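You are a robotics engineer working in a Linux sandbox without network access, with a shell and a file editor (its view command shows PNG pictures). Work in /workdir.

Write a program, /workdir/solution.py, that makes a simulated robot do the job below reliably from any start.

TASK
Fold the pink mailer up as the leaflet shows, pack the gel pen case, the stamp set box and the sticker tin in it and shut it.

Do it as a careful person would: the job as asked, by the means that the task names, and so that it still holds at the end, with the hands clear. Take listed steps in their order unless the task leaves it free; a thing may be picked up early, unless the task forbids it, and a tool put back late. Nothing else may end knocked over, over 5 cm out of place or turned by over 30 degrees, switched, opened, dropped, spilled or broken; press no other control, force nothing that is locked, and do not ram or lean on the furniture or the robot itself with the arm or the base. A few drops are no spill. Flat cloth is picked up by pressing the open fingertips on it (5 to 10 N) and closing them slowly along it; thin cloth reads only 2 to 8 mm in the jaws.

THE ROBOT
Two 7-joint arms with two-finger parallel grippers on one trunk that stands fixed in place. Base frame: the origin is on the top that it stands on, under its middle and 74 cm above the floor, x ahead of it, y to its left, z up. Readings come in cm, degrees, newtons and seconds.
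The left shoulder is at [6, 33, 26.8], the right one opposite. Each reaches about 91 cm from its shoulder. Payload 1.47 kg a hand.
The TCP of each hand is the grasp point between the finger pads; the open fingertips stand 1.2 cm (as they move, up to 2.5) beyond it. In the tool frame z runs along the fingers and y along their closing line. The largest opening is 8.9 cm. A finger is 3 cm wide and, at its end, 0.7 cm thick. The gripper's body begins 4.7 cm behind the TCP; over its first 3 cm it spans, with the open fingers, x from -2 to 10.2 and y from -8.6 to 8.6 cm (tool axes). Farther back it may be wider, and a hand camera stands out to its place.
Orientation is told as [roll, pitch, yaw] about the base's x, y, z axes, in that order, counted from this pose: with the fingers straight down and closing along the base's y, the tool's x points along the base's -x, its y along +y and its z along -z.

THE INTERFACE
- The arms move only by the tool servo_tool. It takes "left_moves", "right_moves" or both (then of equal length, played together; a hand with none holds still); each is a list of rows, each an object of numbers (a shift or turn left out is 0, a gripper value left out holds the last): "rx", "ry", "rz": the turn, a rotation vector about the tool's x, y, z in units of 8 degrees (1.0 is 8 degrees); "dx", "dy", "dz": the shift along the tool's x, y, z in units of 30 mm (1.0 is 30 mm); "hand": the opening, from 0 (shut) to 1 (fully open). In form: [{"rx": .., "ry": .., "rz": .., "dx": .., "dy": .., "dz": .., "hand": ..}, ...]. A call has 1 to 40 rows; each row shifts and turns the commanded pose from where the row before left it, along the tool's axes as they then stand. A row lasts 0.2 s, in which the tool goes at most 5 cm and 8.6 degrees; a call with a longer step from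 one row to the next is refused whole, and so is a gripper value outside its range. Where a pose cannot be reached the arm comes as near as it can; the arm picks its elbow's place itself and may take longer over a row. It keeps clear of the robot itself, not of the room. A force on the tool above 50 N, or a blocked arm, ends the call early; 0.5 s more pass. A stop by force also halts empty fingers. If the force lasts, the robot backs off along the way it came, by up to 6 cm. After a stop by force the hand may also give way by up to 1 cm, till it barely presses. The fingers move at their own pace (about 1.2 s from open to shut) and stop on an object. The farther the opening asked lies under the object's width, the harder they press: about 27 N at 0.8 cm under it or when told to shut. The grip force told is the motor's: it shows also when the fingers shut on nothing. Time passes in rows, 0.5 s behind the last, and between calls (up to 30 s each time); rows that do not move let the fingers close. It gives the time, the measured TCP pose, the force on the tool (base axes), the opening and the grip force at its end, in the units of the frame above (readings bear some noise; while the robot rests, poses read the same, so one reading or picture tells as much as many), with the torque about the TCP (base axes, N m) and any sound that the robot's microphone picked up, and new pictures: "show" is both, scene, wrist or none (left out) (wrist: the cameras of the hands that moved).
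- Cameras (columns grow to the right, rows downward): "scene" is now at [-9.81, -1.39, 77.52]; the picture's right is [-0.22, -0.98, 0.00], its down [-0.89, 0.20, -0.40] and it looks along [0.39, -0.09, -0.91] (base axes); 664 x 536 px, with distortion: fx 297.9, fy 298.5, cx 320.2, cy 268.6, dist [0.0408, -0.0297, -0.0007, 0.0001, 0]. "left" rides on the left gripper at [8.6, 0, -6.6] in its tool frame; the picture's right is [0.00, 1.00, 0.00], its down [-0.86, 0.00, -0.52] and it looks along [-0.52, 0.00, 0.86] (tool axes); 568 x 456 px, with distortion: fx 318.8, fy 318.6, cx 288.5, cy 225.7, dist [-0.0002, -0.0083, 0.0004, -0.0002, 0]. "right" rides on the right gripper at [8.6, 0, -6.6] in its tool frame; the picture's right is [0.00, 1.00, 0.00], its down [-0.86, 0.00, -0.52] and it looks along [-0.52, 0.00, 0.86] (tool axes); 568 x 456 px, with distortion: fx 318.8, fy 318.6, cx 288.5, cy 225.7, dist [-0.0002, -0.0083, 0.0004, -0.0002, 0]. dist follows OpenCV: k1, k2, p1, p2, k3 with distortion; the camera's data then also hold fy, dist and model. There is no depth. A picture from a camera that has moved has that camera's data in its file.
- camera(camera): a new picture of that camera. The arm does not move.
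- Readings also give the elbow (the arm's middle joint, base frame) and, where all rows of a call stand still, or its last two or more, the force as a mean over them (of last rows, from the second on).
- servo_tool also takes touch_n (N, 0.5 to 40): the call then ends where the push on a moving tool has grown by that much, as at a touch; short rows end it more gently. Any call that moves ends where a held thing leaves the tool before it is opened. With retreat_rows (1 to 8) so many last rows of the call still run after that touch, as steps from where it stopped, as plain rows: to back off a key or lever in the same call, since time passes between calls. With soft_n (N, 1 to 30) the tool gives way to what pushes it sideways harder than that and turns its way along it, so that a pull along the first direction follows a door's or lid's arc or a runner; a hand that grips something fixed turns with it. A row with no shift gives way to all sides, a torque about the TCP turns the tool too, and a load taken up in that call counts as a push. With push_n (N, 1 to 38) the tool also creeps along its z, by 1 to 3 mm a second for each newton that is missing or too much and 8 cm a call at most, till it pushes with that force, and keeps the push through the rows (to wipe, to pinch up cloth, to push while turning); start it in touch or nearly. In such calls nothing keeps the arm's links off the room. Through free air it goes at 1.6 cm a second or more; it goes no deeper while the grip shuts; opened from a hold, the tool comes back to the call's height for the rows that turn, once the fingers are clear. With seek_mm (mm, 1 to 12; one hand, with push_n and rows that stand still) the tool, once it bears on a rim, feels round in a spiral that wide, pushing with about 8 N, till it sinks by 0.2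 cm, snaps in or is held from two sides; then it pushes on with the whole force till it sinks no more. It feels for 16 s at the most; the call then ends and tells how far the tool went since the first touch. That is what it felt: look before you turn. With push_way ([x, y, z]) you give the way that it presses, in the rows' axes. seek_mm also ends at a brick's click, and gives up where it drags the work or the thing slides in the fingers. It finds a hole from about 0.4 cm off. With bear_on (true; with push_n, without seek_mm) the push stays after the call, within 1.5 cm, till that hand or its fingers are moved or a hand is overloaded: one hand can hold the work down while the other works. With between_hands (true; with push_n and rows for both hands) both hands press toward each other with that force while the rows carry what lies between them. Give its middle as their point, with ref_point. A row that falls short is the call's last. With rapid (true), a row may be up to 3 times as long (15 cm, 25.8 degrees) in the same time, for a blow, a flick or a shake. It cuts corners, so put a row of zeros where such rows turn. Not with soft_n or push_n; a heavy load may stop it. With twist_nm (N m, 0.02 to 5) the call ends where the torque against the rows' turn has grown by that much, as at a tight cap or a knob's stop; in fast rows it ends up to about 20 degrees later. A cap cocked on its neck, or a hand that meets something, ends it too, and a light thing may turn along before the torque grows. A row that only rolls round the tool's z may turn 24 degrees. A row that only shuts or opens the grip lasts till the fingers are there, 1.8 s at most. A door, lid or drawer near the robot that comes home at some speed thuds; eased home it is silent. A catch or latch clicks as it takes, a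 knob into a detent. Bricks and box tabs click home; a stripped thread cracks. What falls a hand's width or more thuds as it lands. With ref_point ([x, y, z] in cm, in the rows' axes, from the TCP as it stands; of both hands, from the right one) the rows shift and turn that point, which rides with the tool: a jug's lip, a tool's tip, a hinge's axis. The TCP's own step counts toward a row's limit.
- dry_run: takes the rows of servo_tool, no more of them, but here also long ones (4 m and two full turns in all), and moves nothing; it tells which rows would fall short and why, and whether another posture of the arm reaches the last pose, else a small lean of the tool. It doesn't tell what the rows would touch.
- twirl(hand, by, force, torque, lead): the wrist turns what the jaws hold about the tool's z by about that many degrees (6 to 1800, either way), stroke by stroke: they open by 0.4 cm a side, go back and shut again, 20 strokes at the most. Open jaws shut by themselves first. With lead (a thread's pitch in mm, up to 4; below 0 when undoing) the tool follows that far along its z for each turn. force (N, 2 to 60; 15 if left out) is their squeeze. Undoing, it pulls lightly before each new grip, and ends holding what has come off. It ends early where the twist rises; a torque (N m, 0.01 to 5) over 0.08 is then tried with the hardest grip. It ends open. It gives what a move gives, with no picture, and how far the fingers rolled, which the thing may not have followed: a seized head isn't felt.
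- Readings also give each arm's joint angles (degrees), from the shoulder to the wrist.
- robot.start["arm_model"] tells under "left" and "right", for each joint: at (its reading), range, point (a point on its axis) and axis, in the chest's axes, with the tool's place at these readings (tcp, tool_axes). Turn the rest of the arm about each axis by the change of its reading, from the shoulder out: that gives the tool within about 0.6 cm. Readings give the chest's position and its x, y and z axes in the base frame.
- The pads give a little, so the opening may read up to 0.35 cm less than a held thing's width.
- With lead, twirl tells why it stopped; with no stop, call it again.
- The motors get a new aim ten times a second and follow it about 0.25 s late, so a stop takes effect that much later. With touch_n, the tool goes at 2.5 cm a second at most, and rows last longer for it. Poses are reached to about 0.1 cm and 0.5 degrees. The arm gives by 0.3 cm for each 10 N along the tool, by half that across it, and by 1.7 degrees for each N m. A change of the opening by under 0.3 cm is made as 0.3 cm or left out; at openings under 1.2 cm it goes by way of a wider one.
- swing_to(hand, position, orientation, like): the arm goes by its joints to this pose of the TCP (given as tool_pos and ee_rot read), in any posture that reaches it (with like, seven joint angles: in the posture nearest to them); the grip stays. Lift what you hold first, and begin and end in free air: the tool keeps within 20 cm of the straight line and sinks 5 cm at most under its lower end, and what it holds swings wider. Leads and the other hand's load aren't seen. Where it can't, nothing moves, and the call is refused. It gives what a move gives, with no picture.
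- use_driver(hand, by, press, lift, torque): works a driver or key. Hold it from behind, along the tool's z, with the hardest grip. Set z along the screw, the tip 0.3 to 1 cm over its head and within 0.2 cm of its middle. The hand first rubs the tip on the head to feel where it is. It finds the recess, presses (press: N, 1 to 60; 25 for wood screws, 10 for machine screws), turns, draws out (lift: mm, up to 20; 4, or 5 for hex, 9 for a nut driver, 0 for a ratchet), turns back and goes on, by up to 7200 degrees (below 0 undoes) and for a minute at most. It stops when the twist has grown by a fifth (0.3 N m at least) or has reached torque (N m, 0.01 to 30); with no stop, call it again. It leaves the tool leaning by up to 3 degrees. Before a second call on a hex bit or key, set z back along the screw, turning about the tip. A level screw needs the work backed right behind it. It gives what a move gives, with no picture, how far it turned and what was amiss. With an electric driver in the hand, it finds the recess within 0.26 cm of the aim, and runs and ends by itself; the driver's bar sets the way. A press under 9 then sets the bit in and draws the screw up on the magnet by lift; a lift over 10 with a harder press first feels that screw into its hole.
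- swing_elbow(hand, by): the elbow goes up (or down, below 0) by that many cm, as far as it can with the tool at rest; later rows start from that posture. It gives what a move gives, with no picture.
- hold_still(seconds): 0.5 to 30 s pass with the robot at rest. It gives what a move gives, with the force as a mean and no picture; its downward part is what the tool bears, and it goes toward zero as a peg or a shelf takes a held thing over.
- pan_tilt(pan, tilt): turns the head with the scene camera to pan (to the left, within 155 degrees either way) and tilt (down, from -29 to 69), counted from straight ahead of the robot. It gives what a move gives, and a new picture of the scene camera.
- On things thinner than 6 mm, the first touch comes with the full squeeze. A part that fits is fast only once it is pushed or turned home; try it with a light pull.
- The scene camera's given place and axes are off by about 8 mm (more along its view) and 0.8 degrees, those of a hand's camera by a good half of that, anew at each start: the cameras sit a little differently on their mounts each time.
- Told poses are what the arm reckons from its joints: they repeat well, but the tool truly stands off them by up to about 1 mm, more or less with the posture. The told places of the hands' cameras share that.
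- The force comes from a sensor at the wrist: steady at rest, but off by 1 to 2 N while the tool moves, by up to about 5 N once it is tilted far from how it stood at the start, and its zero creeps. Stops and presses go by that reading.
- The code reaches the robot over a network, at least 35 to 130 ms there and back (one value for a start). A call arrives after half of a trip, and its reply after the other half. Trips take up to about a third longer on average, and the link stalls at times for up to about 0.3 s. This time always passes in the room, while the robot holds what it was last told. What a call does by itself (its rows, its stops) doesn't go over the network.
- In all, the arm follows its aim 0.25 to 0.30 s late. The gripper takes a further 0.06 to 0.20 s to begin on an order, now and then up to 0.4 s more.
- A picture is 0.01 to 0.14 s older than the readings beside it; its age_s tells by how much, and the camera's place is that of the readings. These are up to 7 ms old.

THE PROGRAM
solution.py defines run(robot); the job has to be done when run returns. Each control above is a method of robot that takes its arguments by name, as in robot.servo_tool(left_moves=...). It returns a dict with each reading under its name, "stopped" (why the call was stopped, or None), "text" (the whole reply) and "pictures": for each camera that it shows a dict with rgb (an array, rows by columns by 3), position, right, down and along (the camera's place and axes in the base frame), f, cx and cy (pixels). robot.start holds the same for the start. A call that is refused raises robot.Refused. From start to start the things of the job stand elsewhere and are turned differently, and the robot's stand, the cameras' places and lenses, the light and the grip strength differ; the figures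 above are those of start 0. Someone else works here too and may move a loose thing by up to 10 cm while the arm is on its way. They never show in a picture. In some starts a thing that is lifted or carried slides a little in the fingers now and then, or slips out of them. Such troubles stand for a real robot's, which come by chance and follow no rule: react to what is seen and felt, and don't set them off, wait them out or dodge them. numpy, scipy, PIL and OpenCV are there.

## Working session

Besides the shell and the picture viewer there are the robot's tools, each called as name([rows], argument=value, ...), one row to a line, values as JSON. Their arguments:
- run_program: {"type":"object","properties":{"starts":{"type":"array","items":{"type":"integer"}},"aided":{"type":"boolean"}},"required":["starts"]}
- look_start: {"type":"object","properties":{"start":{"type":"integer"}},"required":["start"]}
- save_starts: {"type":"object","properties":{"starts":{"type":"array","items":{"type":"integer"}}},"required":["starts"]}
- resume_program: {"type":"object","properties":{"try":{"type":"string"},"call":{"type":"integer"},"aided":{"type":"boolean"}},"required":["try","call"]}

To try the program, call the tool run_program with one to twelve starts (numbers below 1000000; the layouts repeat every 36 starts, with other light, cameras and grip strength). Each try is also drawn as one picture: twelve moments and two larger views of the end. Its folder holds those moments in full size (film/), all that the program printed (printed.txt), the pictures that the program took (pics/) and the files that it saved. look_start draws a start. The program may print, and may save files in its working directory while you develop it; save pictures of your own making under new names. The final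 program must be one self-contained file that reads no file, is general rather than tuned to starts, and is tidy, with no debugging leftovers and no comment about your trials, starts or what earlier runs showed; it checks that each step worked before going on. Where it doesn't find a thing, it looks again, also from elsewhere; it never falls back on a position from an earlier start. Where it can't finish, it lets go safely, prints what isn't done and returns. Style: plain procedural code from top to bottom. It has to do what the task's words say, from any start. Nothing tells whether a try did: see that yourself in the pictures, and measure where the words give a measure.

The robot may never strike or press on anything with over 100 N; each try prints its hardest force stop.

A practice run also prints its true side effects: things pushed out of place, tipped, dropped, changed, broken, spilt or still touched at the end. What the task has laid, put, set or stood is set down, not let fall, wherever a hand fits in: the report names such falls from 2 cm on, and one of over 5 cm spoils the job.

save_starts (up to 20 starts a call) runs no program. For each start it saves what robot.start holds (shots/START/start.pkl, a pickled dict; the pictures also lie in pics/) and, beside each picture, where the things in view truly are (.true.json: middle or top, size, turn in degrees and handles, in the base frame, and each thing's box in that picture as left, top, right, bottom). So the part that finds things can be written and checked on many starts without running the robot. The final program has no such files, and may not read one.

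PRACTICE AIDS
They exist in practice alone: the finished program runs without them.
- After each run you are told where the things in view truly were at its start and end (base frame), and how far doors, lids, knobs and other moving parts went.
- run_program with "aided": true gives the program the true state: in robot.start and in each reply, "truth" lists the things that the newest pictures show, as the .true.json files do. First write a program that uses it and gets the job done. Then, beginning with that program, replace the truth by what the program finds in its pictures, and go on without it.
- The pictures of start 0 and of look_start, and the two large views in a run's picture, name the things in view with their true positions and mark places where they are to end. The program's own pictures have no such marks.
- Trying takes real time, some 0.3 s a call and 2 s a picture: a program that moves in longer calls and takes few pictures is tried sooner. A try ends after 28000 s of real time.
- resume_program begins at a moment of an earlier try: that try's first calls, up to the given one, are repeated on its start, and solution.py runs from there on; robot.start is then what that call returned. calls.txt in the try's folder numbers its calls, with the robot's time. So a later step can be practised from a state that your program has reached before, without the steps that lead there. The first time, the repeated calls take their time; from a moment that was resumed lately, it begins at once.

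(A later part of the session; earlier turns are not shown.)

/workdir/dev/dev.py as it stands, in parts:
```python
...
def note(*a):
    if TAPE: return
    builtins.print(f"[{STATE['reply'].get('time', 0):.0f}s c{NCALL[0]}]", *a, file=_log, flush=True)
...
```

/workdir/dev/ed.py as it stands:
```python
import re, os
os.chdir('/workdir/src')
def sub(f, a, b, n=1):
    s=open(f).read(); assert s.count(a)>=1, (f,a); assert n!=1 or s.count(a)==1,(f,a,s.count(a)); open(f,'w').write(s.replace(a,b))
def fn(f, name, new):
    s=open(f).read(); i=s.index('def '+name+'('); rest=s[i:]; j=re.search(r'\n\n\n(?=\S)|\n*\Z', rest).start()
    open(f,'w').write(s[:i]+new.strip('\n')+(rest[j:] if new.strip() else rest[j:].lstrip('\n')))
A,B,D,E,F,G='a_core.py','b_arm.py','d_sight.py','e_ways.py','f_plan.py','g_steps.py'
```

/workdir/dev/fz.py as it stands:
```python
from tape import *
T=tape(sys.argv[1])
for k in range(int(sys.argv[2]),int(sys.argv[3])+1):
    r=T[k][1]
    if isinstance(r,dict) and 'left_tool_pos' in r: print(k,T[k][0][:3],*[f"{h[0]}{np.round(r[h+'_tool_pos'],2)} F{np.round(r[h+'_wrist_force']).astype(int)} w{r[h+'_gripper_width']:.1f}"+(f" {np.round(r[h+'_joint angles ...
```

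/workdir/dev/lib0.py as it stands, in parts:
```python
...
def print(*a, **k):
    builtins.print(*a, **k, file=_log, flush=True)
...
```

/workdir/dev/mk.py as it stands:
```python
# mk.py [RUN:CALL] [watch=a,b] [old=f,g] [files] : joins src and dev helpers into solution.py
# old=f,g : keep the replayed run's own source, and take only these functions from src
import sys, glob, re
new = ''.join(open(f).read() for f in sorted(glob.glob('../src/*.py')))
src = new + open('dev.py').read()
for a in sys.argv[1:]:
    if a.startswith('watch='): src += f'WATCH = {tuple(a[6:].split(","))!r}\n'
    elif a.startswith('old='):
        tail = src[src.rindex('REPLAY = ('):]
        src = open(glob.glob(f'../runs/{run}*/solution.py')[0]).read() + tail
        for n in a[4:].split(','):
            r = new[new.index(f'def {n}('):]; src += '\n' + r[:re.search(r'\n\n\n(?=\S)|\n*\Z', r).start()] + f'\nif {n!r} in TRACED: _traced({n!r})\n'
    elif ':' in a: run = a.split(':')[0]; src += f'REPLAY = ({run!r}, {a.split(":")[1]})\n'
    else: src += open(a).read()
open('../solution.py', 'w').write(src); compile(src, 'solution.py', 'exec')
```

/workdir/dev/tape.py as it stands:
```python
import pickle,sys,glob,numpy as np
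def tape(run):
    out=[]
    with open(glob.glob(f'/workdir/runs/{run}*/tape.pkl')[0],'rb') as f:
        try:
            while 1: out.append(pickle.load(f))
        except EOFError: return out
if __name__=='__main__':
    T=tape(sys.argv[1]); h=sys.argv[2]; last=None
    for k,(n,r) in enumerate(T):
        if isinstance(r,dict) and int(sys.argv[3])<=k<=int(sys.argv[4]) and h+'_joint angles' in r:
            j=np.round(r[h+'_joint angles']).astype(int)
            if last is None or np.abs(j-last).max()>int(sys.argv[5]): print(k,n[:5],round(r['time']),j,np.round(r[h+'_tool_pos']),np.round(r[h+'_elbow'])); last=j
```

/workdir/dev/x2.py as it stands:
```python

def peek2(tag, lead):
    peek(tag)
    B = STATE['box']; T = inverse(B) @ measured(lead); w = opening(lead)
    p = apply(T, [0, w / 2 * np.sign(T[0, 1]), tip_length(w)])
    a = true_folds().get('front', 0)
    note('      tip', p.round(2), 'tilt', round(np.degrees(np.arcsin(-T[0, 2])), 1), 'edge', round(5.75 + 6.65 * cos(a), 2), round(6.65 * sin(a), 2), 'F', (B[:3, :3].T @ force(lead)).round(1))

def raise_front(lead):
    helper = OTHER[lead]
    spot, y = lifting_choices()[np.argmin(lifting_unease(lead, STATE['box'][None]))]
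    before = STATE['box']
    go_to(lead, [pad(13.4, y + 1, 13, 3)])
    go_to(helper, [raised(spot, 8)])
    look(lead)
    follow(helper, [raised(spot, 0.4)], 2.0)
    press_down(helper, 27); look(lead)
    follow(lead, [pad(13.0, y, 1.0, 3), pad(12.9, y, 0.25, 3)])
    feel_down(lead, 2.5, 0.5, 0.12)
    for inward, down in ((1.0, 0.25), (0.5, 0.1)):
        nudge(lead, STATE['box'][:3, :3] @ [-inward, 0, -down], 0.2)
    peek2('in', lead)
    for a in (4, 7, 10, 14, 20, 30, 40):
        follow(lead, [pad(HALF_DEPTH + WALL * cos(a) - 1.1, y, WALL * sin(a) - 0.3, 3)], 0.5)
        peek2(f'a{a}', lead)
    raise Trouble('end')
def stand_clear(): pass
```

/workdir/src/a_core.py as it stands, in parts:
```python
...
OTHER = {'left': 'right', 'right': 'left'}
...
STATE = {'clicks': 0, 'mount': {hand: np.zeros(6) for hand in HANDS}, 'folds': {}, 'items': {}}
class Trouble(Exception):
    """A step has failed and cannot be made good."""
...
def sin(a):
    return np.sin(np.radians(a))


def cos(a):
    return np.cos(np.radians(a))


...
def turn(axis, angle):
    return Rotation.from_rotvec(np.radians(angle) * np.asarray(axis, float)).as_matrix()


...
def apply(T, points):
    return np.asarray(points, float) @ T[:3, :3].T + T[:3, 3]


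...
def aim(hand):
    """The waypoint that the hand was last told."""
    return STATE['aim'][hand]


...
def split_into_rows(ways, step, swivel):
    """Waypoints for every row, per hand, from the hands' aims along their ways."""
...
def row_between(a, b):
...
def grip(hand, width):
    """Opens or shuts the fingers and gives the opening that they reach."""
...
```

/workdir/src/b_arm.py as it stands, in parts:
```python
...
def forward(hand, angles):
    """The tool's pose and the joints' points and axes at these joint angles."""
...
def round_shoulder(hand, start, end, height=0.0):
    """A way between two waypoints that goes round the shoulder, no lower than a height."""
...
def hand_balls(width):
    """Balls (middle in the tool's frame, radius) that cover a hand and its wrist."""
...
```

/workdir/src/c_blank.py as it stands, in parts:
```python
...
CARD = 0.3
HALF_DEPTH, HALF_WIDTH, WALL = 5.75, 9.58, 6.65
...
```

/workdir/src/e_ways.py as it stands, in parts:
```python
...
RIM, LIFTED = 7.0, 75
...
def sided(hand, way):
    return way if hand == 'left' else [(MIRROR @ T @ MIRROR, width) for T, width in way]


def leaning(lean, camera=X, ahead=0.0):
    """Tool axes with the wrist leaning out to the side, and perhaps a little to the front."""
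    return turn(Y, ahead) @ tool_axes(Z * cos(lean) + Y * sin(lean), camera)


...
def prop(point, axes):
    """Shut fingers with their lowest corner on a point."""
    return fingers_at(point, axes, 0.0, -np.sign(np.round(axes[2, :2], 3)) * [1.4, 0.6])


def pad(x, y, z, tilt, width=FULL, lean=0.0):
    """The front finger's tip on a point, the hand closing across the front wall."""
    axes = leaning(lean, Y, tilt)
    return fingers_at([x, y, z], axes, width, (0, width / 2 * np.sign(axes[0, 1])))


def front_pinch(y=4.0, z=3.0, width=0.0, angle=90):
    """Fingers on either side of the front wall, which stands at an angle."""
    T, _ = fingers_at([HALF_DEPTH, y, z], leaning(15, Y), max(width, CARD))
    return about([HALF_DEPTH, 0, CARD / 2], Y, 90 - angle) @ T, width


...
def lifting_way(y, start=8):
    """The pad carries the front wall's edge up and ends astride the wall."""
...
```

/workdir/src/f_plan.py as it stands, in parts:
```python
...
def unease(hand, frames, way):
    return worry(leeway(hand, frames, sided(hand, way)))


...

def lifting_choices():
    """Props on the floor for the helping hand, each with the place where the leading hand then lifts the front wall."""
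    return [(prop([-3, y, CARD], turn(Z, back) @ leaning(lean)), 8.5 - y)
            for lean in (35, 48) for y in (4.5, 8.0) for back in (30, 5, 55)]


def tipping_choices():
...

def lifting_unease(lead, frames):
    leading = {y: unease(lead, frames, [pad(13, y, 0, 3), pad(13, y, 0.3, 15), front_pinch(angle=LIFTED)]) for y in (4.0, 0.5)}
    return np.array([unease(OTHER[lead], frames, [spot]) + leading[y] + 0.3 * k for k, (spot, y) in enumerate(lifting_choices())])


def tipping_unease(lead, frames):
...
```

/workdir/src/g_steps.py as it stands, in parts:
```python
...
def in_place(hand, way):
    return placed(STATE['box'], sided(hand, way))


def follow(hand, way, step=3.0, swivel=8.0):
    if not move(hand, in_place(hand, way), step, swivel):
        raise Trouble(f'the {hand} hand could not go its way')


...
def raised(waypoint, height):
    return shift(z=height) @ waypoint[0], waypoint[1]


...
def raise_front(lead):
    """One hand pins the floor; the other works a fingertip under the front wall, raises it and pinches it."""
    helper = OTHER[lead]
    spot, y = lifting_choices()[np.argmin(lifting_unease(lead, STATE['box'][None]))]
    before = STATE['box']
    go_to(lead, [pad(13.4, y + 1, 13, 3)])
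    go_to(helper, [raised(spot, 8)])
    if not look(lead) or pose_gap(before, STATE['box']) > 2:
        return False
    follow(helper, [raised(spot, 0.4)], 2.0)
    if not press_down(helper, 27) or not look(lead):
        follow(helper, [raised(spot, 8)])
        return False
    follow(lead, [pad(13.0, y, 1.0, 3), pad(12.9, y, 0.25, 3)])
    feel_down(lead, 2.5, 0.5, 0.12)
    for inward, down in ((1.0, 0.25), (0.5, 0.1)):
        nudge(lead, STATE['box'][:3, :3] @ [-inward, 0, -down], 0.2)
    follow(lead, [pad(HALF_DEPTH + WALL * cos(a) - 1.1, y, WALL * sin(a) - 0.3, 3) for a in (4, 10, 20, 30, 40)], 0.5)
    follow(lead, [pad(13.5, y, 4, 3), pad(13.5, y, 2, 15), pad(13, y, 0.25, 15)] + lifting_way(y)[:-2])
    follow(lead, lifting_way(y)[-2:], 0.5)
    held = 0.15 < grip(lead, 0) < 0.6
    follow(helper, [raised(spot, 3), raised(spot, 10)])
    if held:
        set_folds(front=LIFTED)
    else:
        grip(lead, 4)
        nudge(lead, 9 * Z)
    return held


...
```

resume_program(try="062_start2", call=28, aided=true)

```text
start 2: the program crashed; ended at 53 s after 0 calls; force stops 0; side effects: order box is still touched; picture: runs/063_start2/film.png
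truly, at the start (base frame, cm): pink mailer middle [29.5, -10.8, 0.2], turned 125.0 degrees; gel pen case middle [21.9, 25.5, 1.4], turned 91.0 degrees; pink mailer inside top [29.2, -11.0, 0.3], turned 125.0 degrees; stamp set box middle [30.4, 25.7, 1.5], turned 91.0 degrees; sticker tin middle [38.9, 25.8, 1.4], turned 91.0 degrees; pink mailer left front ear middle [43.7, -15.3, 0.2], turned to -0.0 degrees (shut 90.0, open 0.0); pink mailer front wall middle [37.0, -5.6, 0.2], turned to 0.0 degrees (shut 90.0, open 0.0); pink mailer left outer wall middle [37.0, -21.4, 0.2], turned to -0.0 degrees (shut 90.0, open 0.0); pink mailer left wall top middle [39.1, -24.4, 0.2], turned to 0.0 degrees (shut 90.0, open 0.0); pink mailer left inner wall middle [41.2, -27.4, 0.2], turned to 0.0 degrees (shut 90.0, open 0.0); order board middle [30.4, 25.7, 0.3], turned 91.0 degrees; pink mailer right front ear middle [30.1, 4.0, 0.2], turned to -0.0 degrees (shut 90.0, open 0.0); burnisher middle [41.5, 54.0, 1.2], turned 94.0 degrees; pink mailer left back ear middle [29.0, -25.6, 0.2], turned to 0.0 degrees (shut 90.0, open 0.0); pink mailer back wall middle [22.1, -16.1, 0.2], turned to -0.0 degrees (shut 90.0, open 0.0); pink mailer right outer wall middle [22.1, -0.2, 0.2], turned to -0.0 degrees (shut 90.0, open 0.0)
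truly, at the end (base frame, cm): pink mailer middle [29.6, -10.8, 0.2], turned 125.0 degrees; gel pen case middle [21.9, 25.5, 1.4], turned 91.0 degrees; pink mailer inside top [29.2, -11.1, 0.3], turned 125.0 degrees; stamp set box middle [30.4, 25.7, 1.5], turned 91.0 degrees; sticker tin middle [38.9, 25.8, 1.4], turned 91.0 degrees; pink mailer back wall middle [22.1, -16.1, 0.2], turned to 0.0 degrees (shut 90.0, open 0.0); pink mailer right outer wall middle [22.1, -0.2, 0.2], turned to 0.0 degrees (shut 90.0, open 0.0); pink mailer right back ear middle [15.4, -6.3, 0.2], turned to 0.0 degrees (shut 90.0, open 0.0); pink mailer right wall top middle [20.0, 2.8, 0.2], turned to -0.0 degrees (shut 90.0, open 0.0); pink mailer front wall middle [37.0, -5.6, 0.2], turned to 0.0 degrees (shut 90.0, open 0.0); pink mailer right front ear middle [30.1, 4.0, 0.2], turned to 0.0 degrees (shut 90.0, open 0.0); pink mailer lid middle [14.8, -21.2, 0.2], turned to -0.0 degrees (shut 90.0, open 0.0); pink mailer right inner wall middle [17.9, 5.7, 0.2], turned to -0.0 degrees (shut 90.0, open 0.0); pink mailer left front ear middle [43.7, -15.3, 0.2], turned to -0.0 degrees (shut 90.0, open 0.0); pink mailer right lid wing middle [8.5, -12.3, 0.2], turned to 0.0 degrees (shut 90.0, open 0.0); pink mailer left back ear middle [29.0, -25.6, 0.2], turned to 0.0 degrees (shut 90.0, open 0.0)
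truly, parts that move: pink mailer left front ear turns from 90 (shut) to 0 (open) degrees: -0 at the start, -0 to -0 on the way, -0 at the end; pink mailer front wall turns from 90 (shut) to 0 (open) degrees: 0 at the start, 0 to 0 on the way, 0 at the end; pink mailer left outer wall turns from 90 (shut) to 0 (open) degrees: -0 at the start, -0 to -0 on the way, -0 at the end; pink mailer left wall top turns from 90 (shut) to 0 (open) degrees: 0 at the start, 0 to 0 on the way, 0 at the end; pink mailer left inner wall turns from 90 (shut) to 0 (open) degrees: 0 at the start, 0 to 0 on the way, 0 at the end; pink mailer right front ear turns from 90 (shut) to 0 (open) degrees: -0 at the start, -0 to -0 on the way, 0 at the end; pink mailer left back ear turns from 90 (shut) to 0 (open) degrees: 0 at the start, 0 to 0 on the way, 0 at the end; pink mailer back wall turns from 90 (shut) to 0 (open) degrees: -0 at the start, -0 to -0 on the way, 0 at the end
Traceback (most recent call last):
  File "solution.py", line 1656, in run
    lead = fold_tray()
  File "solution.py", line 1365, in fold_tray
    if raise_front(lead):
       ~~~~~~~~~~~^^^^^^
  File "solution.py", line 1779, in raise_front
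    go_to(helper, [raised(spot, 8)])
    ~~~~~^^^^^^^^^^^^^^^^^^^^^^^^^^^
  File "solution.py", line 1047, in go_to
    if not travel(hand, eased(hand, in_place(hand, way)[0]), height):
           ~~~~~~^^^^^^^^^^^^^^^^^^^^^^^^^^^^^^^^^^^^^^^^^^^^^^^^^^^
  File "solution.py", line 395, in travel
    if move(hand, way, step, 8.4, carrying=carrying):
       ~~~~^^^^^^^^^^^^^^^^^^^^^^^^^^^^^^^^^^^^^^^^^
  File "solution.py", line 201, in move
    return move_hands({hand: way}, step, swivel, **options)
  File "solution.py", line 1723, in move_hands
    if TAPE or STAGE[-1] not in WATCH: return _move_hands(ways, *a, **k)
                                              ~~~~~~~~~~~^^^^^^^^^^^^^^^
  File "solution.py", line 173, in move_hands
    reply = take_reply(STATE['robot'].servo_tool(**moves, **options))
                       ~~~~~~~~~~~~~~~~~~~~~~~~~^^^^^^^^^^^^^^^^^^^^
  File "solution.py", line 1693, in g
    m, out = TAPE.pop(0); assert m == n, (m, n, NCALL); _record(m, out); out = _unpack(out)
                                 ^^^^^^
AssertionError: ('swing_elbow', 'servo_tool', [21])
```

```bash
cd /workdir; cat runs/063*/log.txt
```

```text
(no output)
```

```bash
cd /workdir/dev; grep -n "swing_elbow" ../runs/062_start2/solution.py ../src/*.py; python3 mk.py 062:28 old=feel_down x2.py
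```

```text
../runs/062_start2/solution.py:327:        take_reply(STATE['robot'].swing_elbow(hand=hand, by=30.0))
```

resume_program(try="062_start2", call=28, aided=true)

```text
start 2: the program ran to its end; ended at 77 s after 22 calls; force stops 0; side effects: order box is still touched; picture: runs/064_start2/film.png
truly, at the start (base frame, cm): pink mailer middle [29.5, -10.8, 0.2], turned 125.0 degrees; gel pen case middle [21.9, 25.5, 1.4], turned 91.0 degrees; pink mailer inside top [29.2, -11.0, 0.3], turned 125.0 degrees; stamp set box middle [30.4, 25.7, 1.5], turned 91.0 degrees; sticker tin middle [38.9, 25.8, 1.4], turned 91.0 degrees; pink mailer left front ear middle [43.7, -15.3, 0.2], turned to -0.0 degrees (shut 90.0, open 0.0); pink mailer front wall middle [37.0, -5.6, 0.2], turned to 0.0 degrees (shut 90.0, open 0.0); pink mailer left outer wall middle [37.0, -21.4, 0.2], turned to -0.0 degrees (shut 90.0, open 0.0); pink mailer left wall top middle [39.1, -24.4, 0.2], turned to 0.0 degrees (shut 90.0, open 0.0); pink mailer left inner wall middle [41.2, -27.4, 0.2], turned to 0.0 degrees (shut 90.0, open 0.0); order board middle [30.4, 25.7, 0.3], turned 91.0 degrees; pink mailer right front ear middle [30.1, 4.0, 0.2], turned to -0.0 degrees (shut 90.0, open 0.0); burnisher middle [41.5, 54.0, 1.2], turned 94.0 degrees; pink mailer left back ear middle [29.0, -25.6, 0.2], turned to 0.0 degrees (shut 90.0, open 0.0); pink mailer back wall middle [22.1, -16.1, 0.2], turned to -0.0 degrees (shut 90.0, open 0.0); pink mailer right outer wall middle [22.1, -0.2, 0.2], turned to -0.0 degrees (shut 90.0, open 0.0)
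truly, at the end (base frame, cm): pink mailer middle [29.3, -11.2, 0.2], turned 124.0 degrees; pink mailer inside top [29.0, -11.4, 0.3], turned 124.0 degrees; stamp set box middle [30.4, 25.7, 1.5], turned 91.0 degrees; sticker tin middle [38.9, 25.8, 1.4], turned 91.0 degrees; pink mailer front wall middle [36.8, -6.1, 0.2], turned to -0.0 degrees (shut 90.0, open 0.0); pink mailer back wall middle [21.8, -16.3, 0.2], turned to 0.0 degrees (shut 90.0, open 0.0); pink mailer right outer wall middle [22.1, -0.4, 0.2], turned to 0.0 degrees (shut 90.0, open 0.0); pink mailer right back ear middle [15.3, -6.4, 0.2], turned to 0.1 degrees (shut 90.0, open 0.0); pink mailer left front ear middle [43.4, -16.0, 0.2], turned to 0.0 degrees (shut 90.0, open 0.0); pink mailer left outer wall middle [36.6, -21.9, 0.2], turned to 0.3 degrees (shut 90.0, open 0.0); pink mailer right wall top middle [20.0, 2.6, 0.2], turned to -0.0 degrees (shut 90.0, open 0.0); pink mailer right front ear middle [30.2, 3.6, 0.2], turned to 0.0 degrees (shut 90.0, open 0.0); pink mailer left wall top middle [38.6, -25.0, 0.2], turned to -0.0 degrees (shut 90.0, open 0.0); pink mailer lid middle [14.4, -21.3, 0.2], turned to -0.0 degrees (shut 90.0, open 0.0); pink mailer right inner wall middle [18.0, 5.6, 0.2], turned to -0.0 degrees (shut 90.0, open 0.0); pink mailer right lid wing middle [8.2, -12.2, 0.2], turned to 0.0 degrees (shut 90.0, open 0.0)
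truly, parts that move: pink mailer left front ear turns from 90 (shut) to 0 (open) degrees: -0 at the start, -0 to -0 on the way, 0 at the end; pink mailer front wall turns from 90 (shut) to 0 (open) degrees: 0 at the start, 0 to 12.8 on the way, -0 at the end; pink mailer left outer wall turns from 90 (shut) to 0 (open) degrees: -0 at the start, -0 to 0.3 on the way, 0.3 at the end; pink mailer left wall top turns from 90 (shut) to 0 (open) degrees: 0 at the start, 0 to 0 on the way, -0 at the end; pink mailer left inner wall turns from 90 (shut) to 0 (open) degrees: 0 at the start, 0 to 0 on the way, 0 at the end; pink mailer right front ear turns from 90 (shut) to 0 (open) degrees: -0 at the start, -0 to -0 on the way, 0 at the end; pink mailer left back ear turns from 90 (shut) to 0 (open) degrees: 0 at the start, 0 to 0 on the way, 0 at the end; pink mailer back wall turns from 90 (shut) to 0 (open) degrees: -0 at the start, -0 to -0 on the way, 0 at the end
Not done: folding the mailer, packing it, shutting it; end.
```

```bash
cd /workdir; cat runs/064*/log.txt
```

```text
--- live 28 52.7 52.8
[53s c28] look r ok 0.96 moved(-0.0 -0.0 0) | true (0.0 0.1 z0.2 y-0 t0)
[69s c36]  in L(-2.7 4.0 0.30 w0.0 F 2 7 25) R(7.9 -4.1 0.21 w8.9 F 9 -1 4) (-0.1 0.1 z0.2 y-0 t0) back=0.0 front=-0.0
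[69s c36]       tip [12.32 -4.07  0.08] tilt 1.7 edge 12.4 -0.0 F [ 8.7 -0.5  3.8]
[70s c38]  a4 L(-2.9 3.9 0.32 w0.0 F 0 7 24) R(7.5 -4.2 0.64 w8.9 F 9 -3 -0) (-0.4 0.0 z0.2 y-1 t0) back=0.0 front=3.4
[70s c38]       tip [11.94 -4.25  0.47] tilt 2.2 edge 12.39 0.39 F [ 8.8 -2.6 -0.4]
[71s c40]  a7 L(-2.9 3.9 0.32 w0.0 F -0 6 24) R(7.5 -4.2 0.96 w8.9 F 8 -4 -1) (-0.4 0.0 z0.2 y-1 t0) back=0.0 front=6.0
[71s c40]       tip [11.9  -4.24  0.78] tilt 2.3 edge 12.36 0.7 F [ 7.9 -3.5 -1. ]
[72s c42]  a10 L(-2.9 3.9 0.32 w0.0 F -0 7 25) R(7.4 -4.2 1.28 w8.9 F 9 -4 -1) (-0.4 0.0 z0.2 y-1 t0) back=0.0 front=9.0
[72s c42]       tip [11.84 -4.27  1.1 ] tilt 2.3 edge 12.32 1.04 F [ 8.8 -3.9 -1.1]
[73s c44]  a14 L(-2.9 3.9 0.32 w0.0 F -0 6 24) R(7.3 -4.2 1.75 w8.9 F 9 -4 -1) (-0.4 -0.1 z0.2 y-1 t0) back=0.0 front=12.8
[73s c44]       tip [11.76 -4.27  1.57] tilt 2.3 edge 12.23 1.47 F [ 9.3 -3.6 -1.4]
[74s c46]  a20 L(-2.9 3.9 0.32 w0.0 F -0 6 24) R(6.5 -4.0 2.22 w8.8 F 0 0 -0) (-0.4 -0.1 z0.2 y-1 t0) back=0.0 front=-0.0
[74s c46]       tip [10.88 -3.97  1.99] tilt 3.0 edge 12.4 -0.0 F [ 0.1  0.1 -0.1]
[75s c48]  a30 L(-2.9 3.9 0.32 w0.0 F -1 6 24) R(6.0 -3.9 3.22 w8.8 F -0 0 -0) (-0.4 -0.1 z0.2 y-1 t0) back=0.0 front=-0.0
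[75s c48]       tip [10.44 -3.94  2.99] tilt 3.0 edge 12.4 -0.0 F [-0.   0.3 -0.1]
[77s c50]  a40 L(-2.9 3.9 0.32 w0.0 F -0 6 24) R(5.3 -4.0 4.20 w8.8 F -0 0 0) (-0.4 -0.1 z0.2 y-1 t0) back=0.0 front=-0.0
[77s c50]       tip [ 9.76 -3.95  3.97] tilt 3.0 edge 12.4 -0.0 F [-0.2  0.1  0.2]
[77s c50] TROUBLE end
```

```bash
cd /workdir/dev; cat q0.py | head -20; cat > q2.py <<'EOF'
import glob
exec(''.join(open(f).read() for f in sorted(glob.glob('../src/*.py'))))
def balls(w):
    b = hand_balls(w[1]); return np.c_[apply(w[0], b[:, :3]), b[:, 3]]
def gap(a, b):
    a, b = balls(a), balls(b); d = np.linalg.norm(a[:, None, :3] - b[None, :, :3], axis=-1) - a[:, None, 3] - b[None, :, 3]
    return d.min()
for lean in (35, 48):
  for back in (5, 30, 55):
    for px in (-3, -4):
      row = []
      for yp, off in ((4.5, 8.5), (4.5, 4), (4.5, 2), (4.5, 0), (8, 8.5), (8, 4), (8, 2), (1, 4), (1, 2)):
        spot = sided('right', [prop([px, yp, CARD], turn(Z, back) @ leaning(lean))])[0]
        y = off - yp
        first = [pad(HALF_DEPTH + WALL * cos(a) - 1.1, y, WALL * sin(a) - 0.3, 3) for a in (4, 10, 20, 30, 40)]
        row.append(f"{min(gap(spot, w) for w in first):5.1f}/{min(gap(spot, w) for w in lifting_way(y)):4.1f}")
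      print(lean, back, px, *row)
EOF
python3 q2.py
```

```text
from off import *
import pickle, lay
def setup(i):
    st=pickle.load(open(f'../shots/{i}/start.pkl','rb')); STATE['reply']=st; load_arms(st); STATE['mount']['scene']=np.zeros(6)
    p=prepared(dict(st['pictures']['scene'],hand='scene',balls=np.vstack([robot_balls(h)*[1,1,1,1.25] for h in HANDS]+[[[-7,0,z,6] for z in range(0,60,4)]])))
    T=lay.things(i); m=T['pink mailer']; B=flat_pose(*m['centre'][:2],m['yaw']%180-90)
    STATE['items']={n:flat_pose(*T[n]['centre'][:2],T[n]['yaw'],BOARD) for n in ITEMS}
    map_room([p],B)
    # truth for the board, caddy
    cells=plane(MAP_CORNER,MAP_SIZE,1.0,0.0); S=STATE['items']['stamp set box']; q=apply(inverse(S),cells); mask=(abs(q[...,0])<8.3)&(abs(q[...,1])<13.3)
    STATE['room']['low']=ndimage.distance_transform_edt(~mask)-ndimage.distance_transform_edt(mask)
    mask=np.zeros_like(mask); mask[0,0]=1
    for n in ('caddy','burnisher'):
        if n in T: q=apply(inverse(flat_pose(*T[n]['centre'][:2],T[n]['yaw'])),cells); mask|=(abs(q[...,0])<T[n]['size'][0]/2+.5)&(abs(q[...,1])<T[n]['size'][1]/2+.5)
    STATE['room']['tall']=ndimage.distance_transform_edt(~mask)-ndimage.distance_transform_edt(mask)
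    return B
f=lambda B:f'({B[0,3]:3.0f} {B[1,3]:3.0f} {yaw_of(B):3.0f})'
if __name__=='__main__':
  for i in map(int,sys.argv[1:]):
    B=setup(i); t=time.time(); lead='right' if B[1,3]<0 else 'left'
35 5 -3   5.5/ 6.0   1.4/ 2.5  -0.5/ 1.0  -2.0/ 0.0   5.5/ 6.4   1.4/ 2.5  -0.5/ 1.0   1.4/ 2.5  -0.5/ 1.0
35 5 -4   5.7/ 6.2   1.8/ 3.1   0.1/ 1.8  -1.2/ 0.9   5.7/ 6.8   1.8/ 3.1   0.1/ 1.8   1.8/ 2.9   0.1/ 1.8
35 30 -3   5.7/ 6.0   1.4/ 2.7  -0.3/ 1.4  -1.6/ 0.5   5.7/ 6.5   1.4/ 2.7  -0.3/ 1.4   1.4/ 2.6  -0.3/ 1.4
35 30 -4   6.0/ 6.2   1.9/ 3.4   0.3/ 2.2  -0.8/ 1.5   6.0/ 7.0   1.9/ 3.4   0.3/ 2.2   1.9/ 3.0   0.3/ 2.2
35 55 -3   5.4/ 5.8   1.3/ 2.7  -0.3/ 1.6  -1.4/ 0.9   5.4/ 6.3   1.3/ 2.7  -0.3/ 1.6   1.3/ 2.5  -0.3/ 1.6
35 55 -4   5.7/ 6.0   1.8/ 3.5   0.4/ 2.4  -0.4/ 1.9   5.7/ 6.8   1.8/ 3.5   0.4/ 2.4   1.8/ 2.9   0.4/ 2.4
48 5 -3   6.8/ 6.8   3.2/ 4.4   1.6/ 3.1   0.0/ 1.6   6.8/ 7.5   3.2/ 4.4   1.6/ 3.1   3.2/ 3.8   1.6/ 3.1
48 5 -4   7.3/ 7.0   3.9/ 5.2   2.2/ 3.7   0.5/ 2.4   7.3/ 8.0   3.9/ 5.2   2.2/ 3.7   3.9/ 4.1   2.2/ 3.7
48 30 -3   7.0/ 6.8   3.4/ 4.6   2.1/ 3.7   0.6/ 2.6   7.0/ 7.8   3.4/ 4.6   2.1/ 3.7   3.4/ 3.8   2.1/ 3.7
48 30 -4   7.4/ 7.0   4.1/ 5.4   2.7/ 4.5   1.3/ 3.5   7.4/ 8.3   4.1/ 5.4   2.7/ 4.5   4.1/ 4.1   2.7/ 4.1
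48 55 -3   6.8/ 6.6   3.5/ 4.8   2.1/ 4.0   1.0/ 3.3   6.8/ 7.6   3.5/ 4.8   2.1/ 4.0   3.5/ 3.7   2.1/ 3.6
48 55 -4   7.4/ 6.9   4.2/ 5.6   2.9/ 4.9   1.9/ 4.2   7.4/ 8.3   4.2/ 5.6   2.9/ 4.9   4.2/ 4.0   2.9/ 4.0
```

```bash
cd /workdir/dev; head -12 ../runs/060_start2/log.txt; python3 - <<'EOF'
exec(open('/workdir/dev/ed.py').read())
fn(F,'lifting_choices','''
def lifting_choices():
    """Props on the floor for the helping hand, each with the place, nearly in line, where the leading hand pushes on the front edge."""
    return [(prop([-3.7, y, CARD], turn(Z, back) @ leaning(lean)), 3.5 - y)
            for lean in (38, 48) for y in (1.0, 4.5, 8.0) for back in (30, 5, 55)]
''')
fn(F,'lifting_unease','''
def lifting_unease(lead, frames):
    leading = {y: unease(lead, frames, [pad(13, y, 0, 3), lifting_way(y)[0], front_pinch(angle=LIFTED)]) for y in (2.5, -1.0, -4.5)}
    return np.array([unease(OTHER[lead], frames, [spot]) + leading[y] + 0.2 * k for k, (spot, y) in enumerate(lifting_choices())])
''')
fn(E,'lifting_way','''
def lifting_way(y):
    """The front finger goes under the half raised front wall, carries its edge up and ends astride the wall."""
    y = min(y + 5, 4)
    way = [pad(13.5, y, 2, 15), pad(13, y, 0.25, 15)]
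    for angle in (8, 16, 24, 32, 42, 52, 62, 73):
        x, z = HALF_DEPTH + 0.15 * sin(angle) + WALL * cos(angle), 0.15 - 0.15 * cos(angle) + WALL * sin(angle)
        bite, lag = np.interp(angle, [32, 50], [0.5, 0.1]), np.interp(angle, [8, 42, 73], [0.7, 0.9, 3.4])
        late = np.interp(angle, [42, 73], [0, 1])
        way.append(pad(x - bite - lag * sin(15) / cos(15), y + late * (4 - y), max(0.25, z - lag), 15, lean=15 * late))
    return way + [pad(6.75, 4, 2.85, 15, 1.5, 15), front_pinch(angle=LIFTED)]
''')
sub(G,"[pad(13.5, y, 4, 3), pad(13.5, y, 2, 15), pad(13, y, 0.25, 15)] + lifting_way(y)[:-2]","[pad(13.5, y, 4, 3)] + lifting_way(y)[:-2]")
EOF
cd /workdir/dev; python3 - <<'EOF'
s=open('x2.py').read()
s=s.replace("    raise Trouble('end')\n","""    follow(lead, [pad(13.5, y, 4, 3)]); peek2('off', lead)
    for w in lifting_way(y)[:-2]:
        follow(lead, [w]); peek2('2nd', lead)
    follow(lead, lifting_way(y)[-2:], 0.5); grip(lead, 0); peek2('pinch', lead)
    raise Trouble('end')
""")
open('x2.py','w').write(s)
EOF
python3 mk.py 062:19 old=lifting_choices,lifting_unease,lifting_way x2.py
```

```text
[18s c9] == drag
[18s c9] lead right 0 [array([ 30., -11.,  35.])] None
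[29s c13] look r ok 0.62 moved(-0.7 0.4 0) | true (0.3 0.1 z0.2 y-0 t0)
[33s c15] look r ok 0.72 moved(0.0 0.2 -0) | true (0.2 -0.1 z0.2 y0 t0)
[37s c17] look l ok 0.96 moved(0.3 -0.6 1) | true (-0.1 0.5 z0.2 y-1 t0)
[40s c19] look l ok 0.95 moved(0.5 0.4 0) | true (-0.6 0.1 z0.2 y-1 t0)
[40s c19] calibrated 4 0.95 {'left': array([-0.1,  0.2, -0. , -0.6, -0. ,  0.3]), 'right': array([ 0.1, -0.3, -0.7, -0.3,  0.1, -0.2])}
[40s c19] == raise_front right
[46s c21] elbow lifted left [ 43. -54.  12. 164.  15.  45.  79.]
[48s c23] look r ok 0.97 moved(-0.0 -0.1 0) | true (-0.1 0.1 z0.2 y-0 t0)
[53s c28] look r ok 0.96 moved(-0.0 -0.0 0) | true (0.0 0.1 z0.2 y-0 t0)
[71s c40] == drag
```

resume_program(try="062_start2", call=19, aided=true)

```text
start 2: the program ran to its end; ended at 95 s after 59 calls; force stops 0; side effects: none; picture: runs/065_start2/film.png
truly, at the start (base frame, cm): pink mailer middle [29.5, -10.8, 0.2], turned 125.0 degrees; gel pen case middle [21.9, 25.5, 1.4], turned 91.0 degrees; pink mailer inside top [29.2, -11.0, 0.3], turned 125.0 degrees; stamp set box middle [30.4, 25.7, 1.5], turned 91.0 degrees; sticker tin middle [38.9, 25.8, 1.4], turned 91.0 degrees; pink mailer left front ear middle [43.7, -15.3, 0.2], turned to -0.0 degrees (shut 90.0, open 0.0); pink mailer front wall middle [37.0, -5.6, 0.2], turned to 0.0 degrees (shut 90.0, open 0.0); pink mailer left outer wall middle [37.0, -21.4, 0.2], turned to -0.0 degrees (shut 90.0, open 0.0); pink mailer left wall top middle [39.1, -24.4, 0.2], turned to 0.0 degrees (shut 90.0, open 0.0); pink mailer left inner wall middle [41.2, -27.4, 0.2], turned to 0.0 degrees (shut 90.0, open 0.0); order board middle [30.4, 25.7, 0.3], turned 91.0 degrees; pink mailer right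 front ear middle [30.1, 4.0, 0.2], turned to -0.0 degrees (shut 90.0, open 0.0); burnisher middle [41.5, 54.0, 1.2], turned 94.0 degrees; pink mailer left back ear middle [29.0, -25.6, 0.2], turned to 0.0 degrees (shut 90.0, open 0.0); pink mailer back wall middle [22.1, -16.1, 0.2], turned to -0.0 degrees (shut 90.0, open 0.0); pink mailer right outer wall middle [22.1, -0.2, 0.2], turned to -0.0 degrees (shut 90.0, open 0.0)
truly, at the end (base frame, cm): pink mailer middle [28.6, -11.5, 0.2], turned 125.0 degrees; gel pen case middle [21.9, 25.5, 1.4], turned 91.0 degrees; pink mailer inside top [28.3, -11.7, 0.3], turned 125.0 degrees; stamp set box middle [30.4, 25.7, 1.5], turned 91.0 degrees; sticker tin middle [38.9, 25.8, 1.4], turned 91.0 degrees; pink mailer back wall middle [21.2, -16.7, 0.2], turned to 0.0 degrees (shut 90.0, open 0.0); pink mailer front wall middle [36.1, -6.3, 0.2], turned to -0.0 degrees (shut 90.0, open 0.0); pink mailer left front ear middle [42.7, -16.0, 0.2], turned to 0.0 degrees (shut 90.0, open 0.0); pink mailer right outer wall middle [21.2, -0.9, 0.2], turned to 0.0 degrees (shut 90.0, open 0.0); pink mailer right back ear middle [14.5, -6.9, 0.2], turned to 0.0 degrees (shut 90.0, open 0.0); pink mailer left outer wall middle [36.0, -22.1, 0.2], turned to 0.0 degrees (shut 90.0, open 0.0); pink mailer left back ear middle [28.0, -26.3, 0.2], turned to 0.0 degrees (shut 90.0, open 0.0); pink mailer lid middle [13.8, -21.8, 0.2], turned to 0.0 degrees (shut 90.0, open 0.0); pink mailer right wall top middle [19.1, 2.2, 0.2], turned to -0.0 degrees (shut 90.0, open 0.0); pink mailer left wall top middle [38.2, -25.1, 0.2], turned to -0.0 degrees (shut 90.0, open 0.0); pink mailer right front ear middle [29.2, 3.3, 0.2], turned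 to 0.0 degrees (shut 90.0, open 0.0)
truly, parts that move: pink mailer left front ear turns from 90 (shut) to 0 (open) degrees: -0 at the start, -0 to -0 on the way, 0 at the end; pink mailer front wall turns from 90 (shut) to 0 (open) degrees: 0 at the start, 0 to 0 on the way, -0 at the end; pink mailer left outer wall turns from 90 (shut) to 0 (open) degrees: -0 at the start, -0 to -0 on the way, 0 at the end; pink mailer left wall top turns from 90 (shut) to 0 (open) degrees: 0 at the start, 0 to 0 on the way, -0 at the end; pink mailer left inner wall turns from 90 (shut) to 0 (open) degrees: 0 at the start, 0 to 0 on the way, 0 at the end; pink mailer right front ear turns from 90 (shut) to 0 (open) degrees: -0 at the start, -0 to -0 on the way, 0 at the end; pink mailer left back ear turns from 90 (shut) to 0 (open) degrees: 0 at the start, 0 to 0 on the way, 0 at the end; pink mailer back wall turns from 90 (shut) to 0 (open) degrees: -0 at the start, -0 to -0 on the way, 0 at the end
Not done: folding the mailer, packing it, shutting it; end.
```

```bash
cd /workdir; cat runs/065*/log.txt | grep -v "^.*  *\(2nd\|a[0-9]*\) L" 
```

```text
--- live 19 40.1 40.1
[40s c19] look l ok 0.95 moved(0.5 0.4 0) | true (-0.6 0.1 z0.2 y-1 t0)
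[40s c19] calibrated 4 0.95 {'left': array([-0.1,  0.2, -0. , -0.6, -0. ,  0.3]), 'right': array([ 0.1, -0.3, -0.7, -0.3,  0.1, -0.2])}
[55s c21] elbow lifted left [ 43. -54.  12. 164.  15.  45.  80.]
[57s c23] look r ok 0.94 moved(-0.0 -0.0 0) | true (-0.0 0.1 z0.2 y-0 t0)
[59s c25] stopped: stopped in row 2 (left hand): the arm was blocked (arm near the robot's body); the commanded pose is now the measured one
[61s c26] stopped: stopped in row 2 (left hand): the arm was blocked (arm near the robot's body); the commanded pose is now the measured one
[62s c27] stopped: stopped in row 2 (left hand): the arm was blocked (arm near the robot's body); the commanded pose is now the measured one
[63s c28] stopped: stopped in row 2 (left hand): the arm was blocked (arm near the robot's body); the commanded pose is now the measured one
[64s c29] stopped: stopped in row 2 (left hand): the arm was blocked (arm near the robot's body); the commanded pose is now the measured one
[65s c30] stopped: stopped in row 2 (left hand): the arm was blocked (arm near the robot's body); the commanded pose is now the measured one
[66s c31] stopped: stopped in row 2 (left hand): the arm was blocked (arm near the robot's body); the commanded pose is now the measured one
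[66s c32] look r ok 0.95 moved(0.0 -0.1 0) | true (0.0 0.1 z0.2 y-0 t0)
[74s c39]  in L(-3.3 0.7 0.53 w0.0 F 1 -0 -0) R(7.5 -2.5 0.22 w8.9 F 4 -0 5) (-0.5 0.0 z0.2 y-0 t0) back=0.0 front=-0.0
[74s c39]       tip [11.97 -2.54  0.07] tilt 2.0 edge 12.4 -0.0 F [ 3.6 -0.1  5.2]
[75s c41]       tip [11.28 -2.52  0.11] tilt 3.1 edge 12.4 -0.0 F [-0.2  0.2  0.1]
[76s c43]       tip [11.31 -2.52  0.54] tilt 3.1 edge 12.4 -0.0 F [0.1 0.2 0.1]
[76s c45]       tip [11.26 -2.57  0.84] tilt 3.1 edge 12.4 -0.0 F [0.1 0.1 0. ]
[77s c47]       tip [11.18 -2.5   1.3 ] tilt 3.1 edge 12.4 -0.0 F [-0.   0.5 -0.1]
[78s c49]       tip [10.99 -2.52  1.99] tilt 3.1 edge 12.4 -0.0 F [ 0.2  0.1 -0.1]
[80s c51]       tip [10.51 -2.53  3.1 ] tilt 3.1 edge 12.4 -0.0 F [ 0.   0.2 -0.1]
[81s c53]       tip [ 9.74 -2.5   3.94] tilt 3.1 edge 12.4 -0.0 F [0.4 0.1 0. ]
[82s c55]  off L(-3.4 0.7 0.53 w0.0 F 1 -0 -0) R(9.2 -2.5 4.28 w8.8 F 0 0 0) (-1.2 0.1 z0.2 y-0 t0) back=0.0 front=-0.0
[82s c55]       tip [13.6  -2.52  4.03] tilt 3.2 edge 12.4 -0.0 F [0.1 0.2 0. ]
[83s c57]       tip [13.58 -4.07  1.99] tilt 15.0 edge 12.4 -0.0 F [0.6 0.  0. ]
[84s c59]       tip [13.01 -4.03  0.23] tilt 15.0 edge 12.4 -0.0 F [0.1 0.5 0.5]
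[85s c61]       tip [11.73 -4.01  0.27] tilt 15.0 edge 12.4 -0.0 F [0.3 0.2 0.1]
[86s c63]       tip [11.5  -4.06  1.09] tilt 15.0 edge 12.4 -0.0 F [ 0.4  0.2 -0.2]
[87s c65]       tip [11.24 -4.04  1.87] tilt 15.0 edge 12.4 -0.0 F [0.4 0.3 0.2]
[88s c67]       tip [10.82 -4.06  2.72] tilt 15.0 edge 12.4 -0.0 F [ 0.2 -0.2  0.1]
[88s c69]       tip [10.29 -4.01  3.55] tilt 15.0 edge 12.4 -0.0 F [0.7 0.3 0.1]
[89s c71]       tip [ 9.49 -3.99  3.64] tilt 15.0 edge 12.4 -0.0 F [ 0.6 -0.   0.3]
[90s c73]       tip [ 8.35 -3.97  3.43] tilt 14.5 edge 12.4 -0.0 F [-0.   0.5  0.3]
[91s c75]       tip [ 6.93 -4.06  3.07] tilt 14.1 edge 12.4 -0.0 F [ 0.3 -0.1  0.3]
[95s c78]  pinch L(-3.3 0.7 0.53 w0.0 F 1 -0 -0) R(6.5 -4.0 2.94 w0.0 F 0 0 0) (-1.2 0.1 z0.2 y-0 t0) back=0.0 front=-0.0
[95s c78]       tip [ 6.55 -4.02  2.94] tilt 14.5 edge 12.4 -0.0 F [0.1 0.1 0.3]
[95s c78] TROUBLE end
```

```bash
cd /workdir; ls runs/065_start2/film; cd dev; python3 fz.py 065 20 26 left; grep -l "near the robot" ../runs/*/log.txt; grep -l dry_run ../runs/*/solution.py | head
```

```text
00_0s.png
01_18s.png
02_40s.png
03_59s.png
04_74s.png
05_76s.png
06_80s.png
07_83s.png
08_86s.png
09_88s.png
10_90s.png
11_95s.png
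20 ser l[24.25  6.93 24.15] F[0 0 0] w0.0 [ 14 -64  35 161  46  58  56] r[38.95 -8.38 14.45] F[0 0 0] w8.8
21 swi l[24.25  6.96 24.15] F[0 0 0] w0.0 [ 43 -54  12 164  15  45  80] r[38.96 -8.42 14.46] F[0 0 0] w8.8
22 ser l[ 25.16 -11.67  10.62] F[0 0 0] w0.0 [-25 -34 103 145   6   6 146] r[38.96 -8.42 14.46] F[0 0 0] w8.8
24 ser l[ 25.14 -11.65   2.96] F[1 0 0] w0.0 [-42 -42 122 144   9  -5 150] r[38.96 -8.42 14.46] F[0 0 0] w8.8
25 ser l[ 25.15 -11.62   2.7 ] F[1 0 0] w0.0 [-42 -42 123 144  10  -6 150] r[38.96 -8.42 14.45] F[0 0 0] w8.8
26 ser l[ 25.14 -11.61   2.5 ] F[1 0 0] w0.0 [-43 -42 124 144  10  -6 150] r[38.96 -8.42 14.45] F[0 0 0] w8.8
../runs/065_start2/log.txt
../runs/048_start37/solution.py
```

View /workdir/runs/065_start2/film.png

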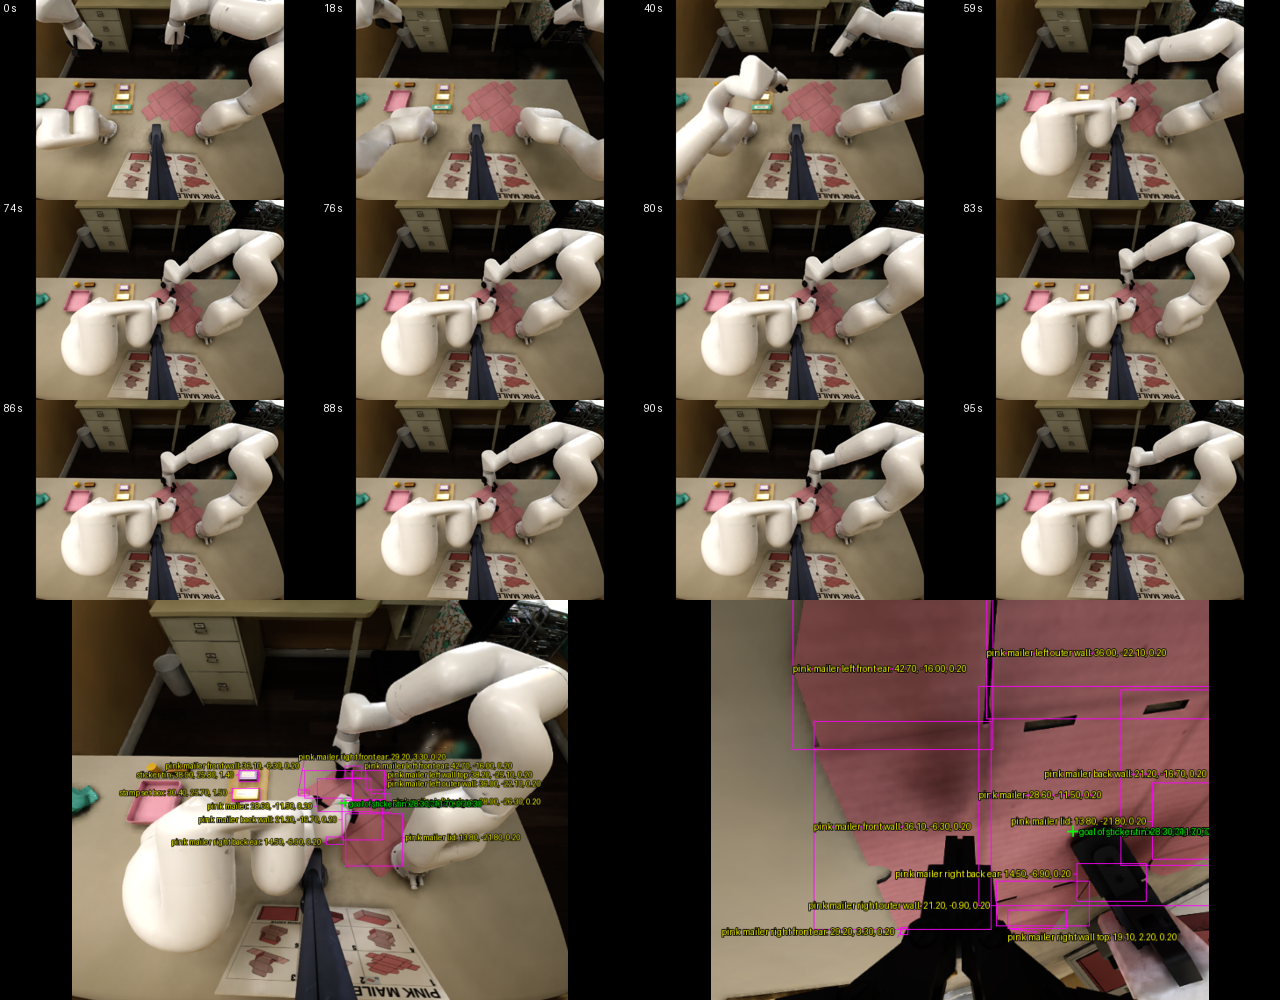

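```bash
cd /workdir/dev; cat > x3.py <<'EOF'

def dry(hand, way):
    rows = [aim(hand)] + split_into_rows({hand: way}, 12, 30)[hand]
    t = _time.time()
    r = STATE['robot'].dry_run(**{hand + '_moves': [row_between(a, b) for a, b in zip(rows, rows[1:])]})
    note(len(rows) - 1, round(_time.time() - t, 2), r['text'][:420].replace('\n', ' | '))
    return r
def raise_front(lead):
    helper = OTHER[lead]
    for k, (spot, y) in enumerate(lifting_choices()):
        if k in (9, 11, 12, 14, 17): continue
        w = in_place(helper, [raised(spot, 8), raised(spot, -1)])
        note(k, round(lifting_unease(lead, STATE['box'][None])[k, 0], 1))
        r = dry(helper, round_shoulder(helper, aim(helper), w[0]) + w[1:])
    note(list(r))
    for q in ([-43, -42, 124, 144, 10, -6, 150],):
        T, P, _ = forward('left', np.array(q, float)); note(P.round(1).tolist())
    raise Trouble('end')
def stand_clear(): pass
EOF
python3 mk.py 062:19 old=lifting_choices,lifting_unease,lifting_way x3.py
```

```text
(no output)
```

resume_program(try="062_start2", call=19, aided=true)

```text
start 2: the program ran to its end; ended at 49 s after 13 calls; force stops 0; side effects: none; picture: runs/066_start2/film.png
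truly, at the start (base frame, cm): pink mailer middle [29.5, -10.8, 0.2], turned 125.0 degrees; gel pen case middle [21.9, 25.5, 1.4], turned 91.0 degrees; pink mailer inside top [29.2, -11.0, 0.3], turned 125.0 degrees; stamp set box middle [30.4, 25.7, 1.5], turned 91.0 degrees; sticker tin middle [38.9, 25.8, 1.4], turned 91.0 degrees; pink mailer left front ear middle [43.7, -15.3, 0.2], turned to -0.0 degrees (shut 90.0, open 0.0); pink mailer front wall middle [37.0, -5.6, 0.2], turned to 0.0 degrees (shut 90.0, open 0.0); pink mailer left outer wall middle [37.0, -21.4, 0.2], turned to -0.0 degrees (shut 90.0, open 0.0); pink mailer left wall top middle [39.1, -24.4, 0.2], turned to 0.0 degrees (shut 90.0, open 0.0); pink mailer left inner wall middle [41.2, -27.4, 0.2], turned to 0.0 degrees (shut 90.0, open 0.0); order board middle [30.4, 25.7, 0.3], turned 91.0 degrees; pink mailer right front ear middle [30.1, 4.0, 0.2], turned to -0.0 degrees (shut 90.0, open 0.0); burnisher middle [41.5, 54.0, 1.2], turned 94.0 degrees; pink mailer left back ear middle [29.0, -25.6, 0.2], turned to 0.0 degrees (shut 90.0, open 0.0); pink mailer back wall middle [22.1, -16.1, 0.2], turned to -0.0 degrees (shut 90.0, open 0.0); pink mailer right outer wall middle [22.1, -0.2, 0.2], turned to -0.0 degrees (shut 90.0, open 0.0)
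truly, at the end (base frame, cm): pink mailer middle [29.5, -10.8, 0.2], turned 125.0 degrees; gel pen case middle [21.9, 25.5, 1.4], turned 91.0 degrees; pink mailer inside top [29.2, -11.0, 0.3], turned 125.0 degrees; stamp set box middle [30.4, 25.7, 1.5], turned 91.0 degrees; pink mailer left wall top middle [39.1, -24.4, 0.2], turned to 0.0 degrees (shut 90.0, open 0.0); pink mailer left inner wall middle [41.2, -27.4, 0.2], turned to 0.0 degrees (shut 90.0, open 0.0); pink mailer right wall top middle [20.0, 2.8, 0.2], turned to 0.0 degrees (shut 90.0, open 0.0); pink mailer right front ear middle [30.1, 4.0, 0.2], turned to -0.0 degrees (shut 90.0, open 0.0); pink mailer right inner wall middle [17.9, 5.7, 0.2], turned to 0.0 degrees (shut 90.0, open 0.0); pink mailer left front ear middle [43.7, -15.3, 0.2], turned to -0.0 degrees (shut 90.0, open 0.0); pink mailer left outer wall middle [37.0, -21.4, 0.2], turned to -0.0 degrees (shut 90.0, open 0.0); pink mailer right outer wall middle [22.1, -0.2, 0.2], turned to -0.0 degrees (shut 90.0, open 0.0); pink mailer left back ear middle [29.0, -25.6, 0.2], turned to 0.0 degrees (shut 90.0, open 0.0); pink mailer right back ear middle [15.4, -6.3, 0.2], turned to 0.0 degrees (shut 90.0, open 0.0); pink mailer front wall middle [37.0, -5.6, 0.2], turned to 0.0 degrees (shut 90.0, open 0.0); order board middle [30.4, 25.7, 0.3], turned 91.0 degrees
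truly, parts that move: pink mailer left front ear turns from 90 (shut) to 0 (open) degrees: -0 at the start, -0 to -0 on the way, -0 at the end; pink mailer front wall turns from 90 (shut) to 0 (open) degrees: 0 at the start, 0 to 0 on the way, 0 at the end; pink mailer left outer wall turns from 90 (shut) to 0 (open) degrees: -0 at the start, -0 to -0 on the way, -0 at the end; pink mailer left wall top turns from 90 (shut) to 0 (open) degrees: 0 at the start, 0 to 0 on the way, 0 at the end; pink mailer left inner wall turns from 90 (shut) to 0 (open) degrees: 0 at the start, 0 to 0 on the way, 0 at the end; pink mailer right front ear turns from 90 (shut) to 0 (open) degrees: -0 at the start, -0 to -0 on the way, -0 at the end; pink mailer left back ear turns from 90 (shut) to 0 (open) degrees: 0 at the start, 0 to 0 on the way, 0 at the end; pink mailer back wall turns from 90 (shut) to 0 (open) degrees: -0 at the start, -0 to -0 on the way, -0 at the end
Not done: folding the mailer, packing it, shutting it; end.
```

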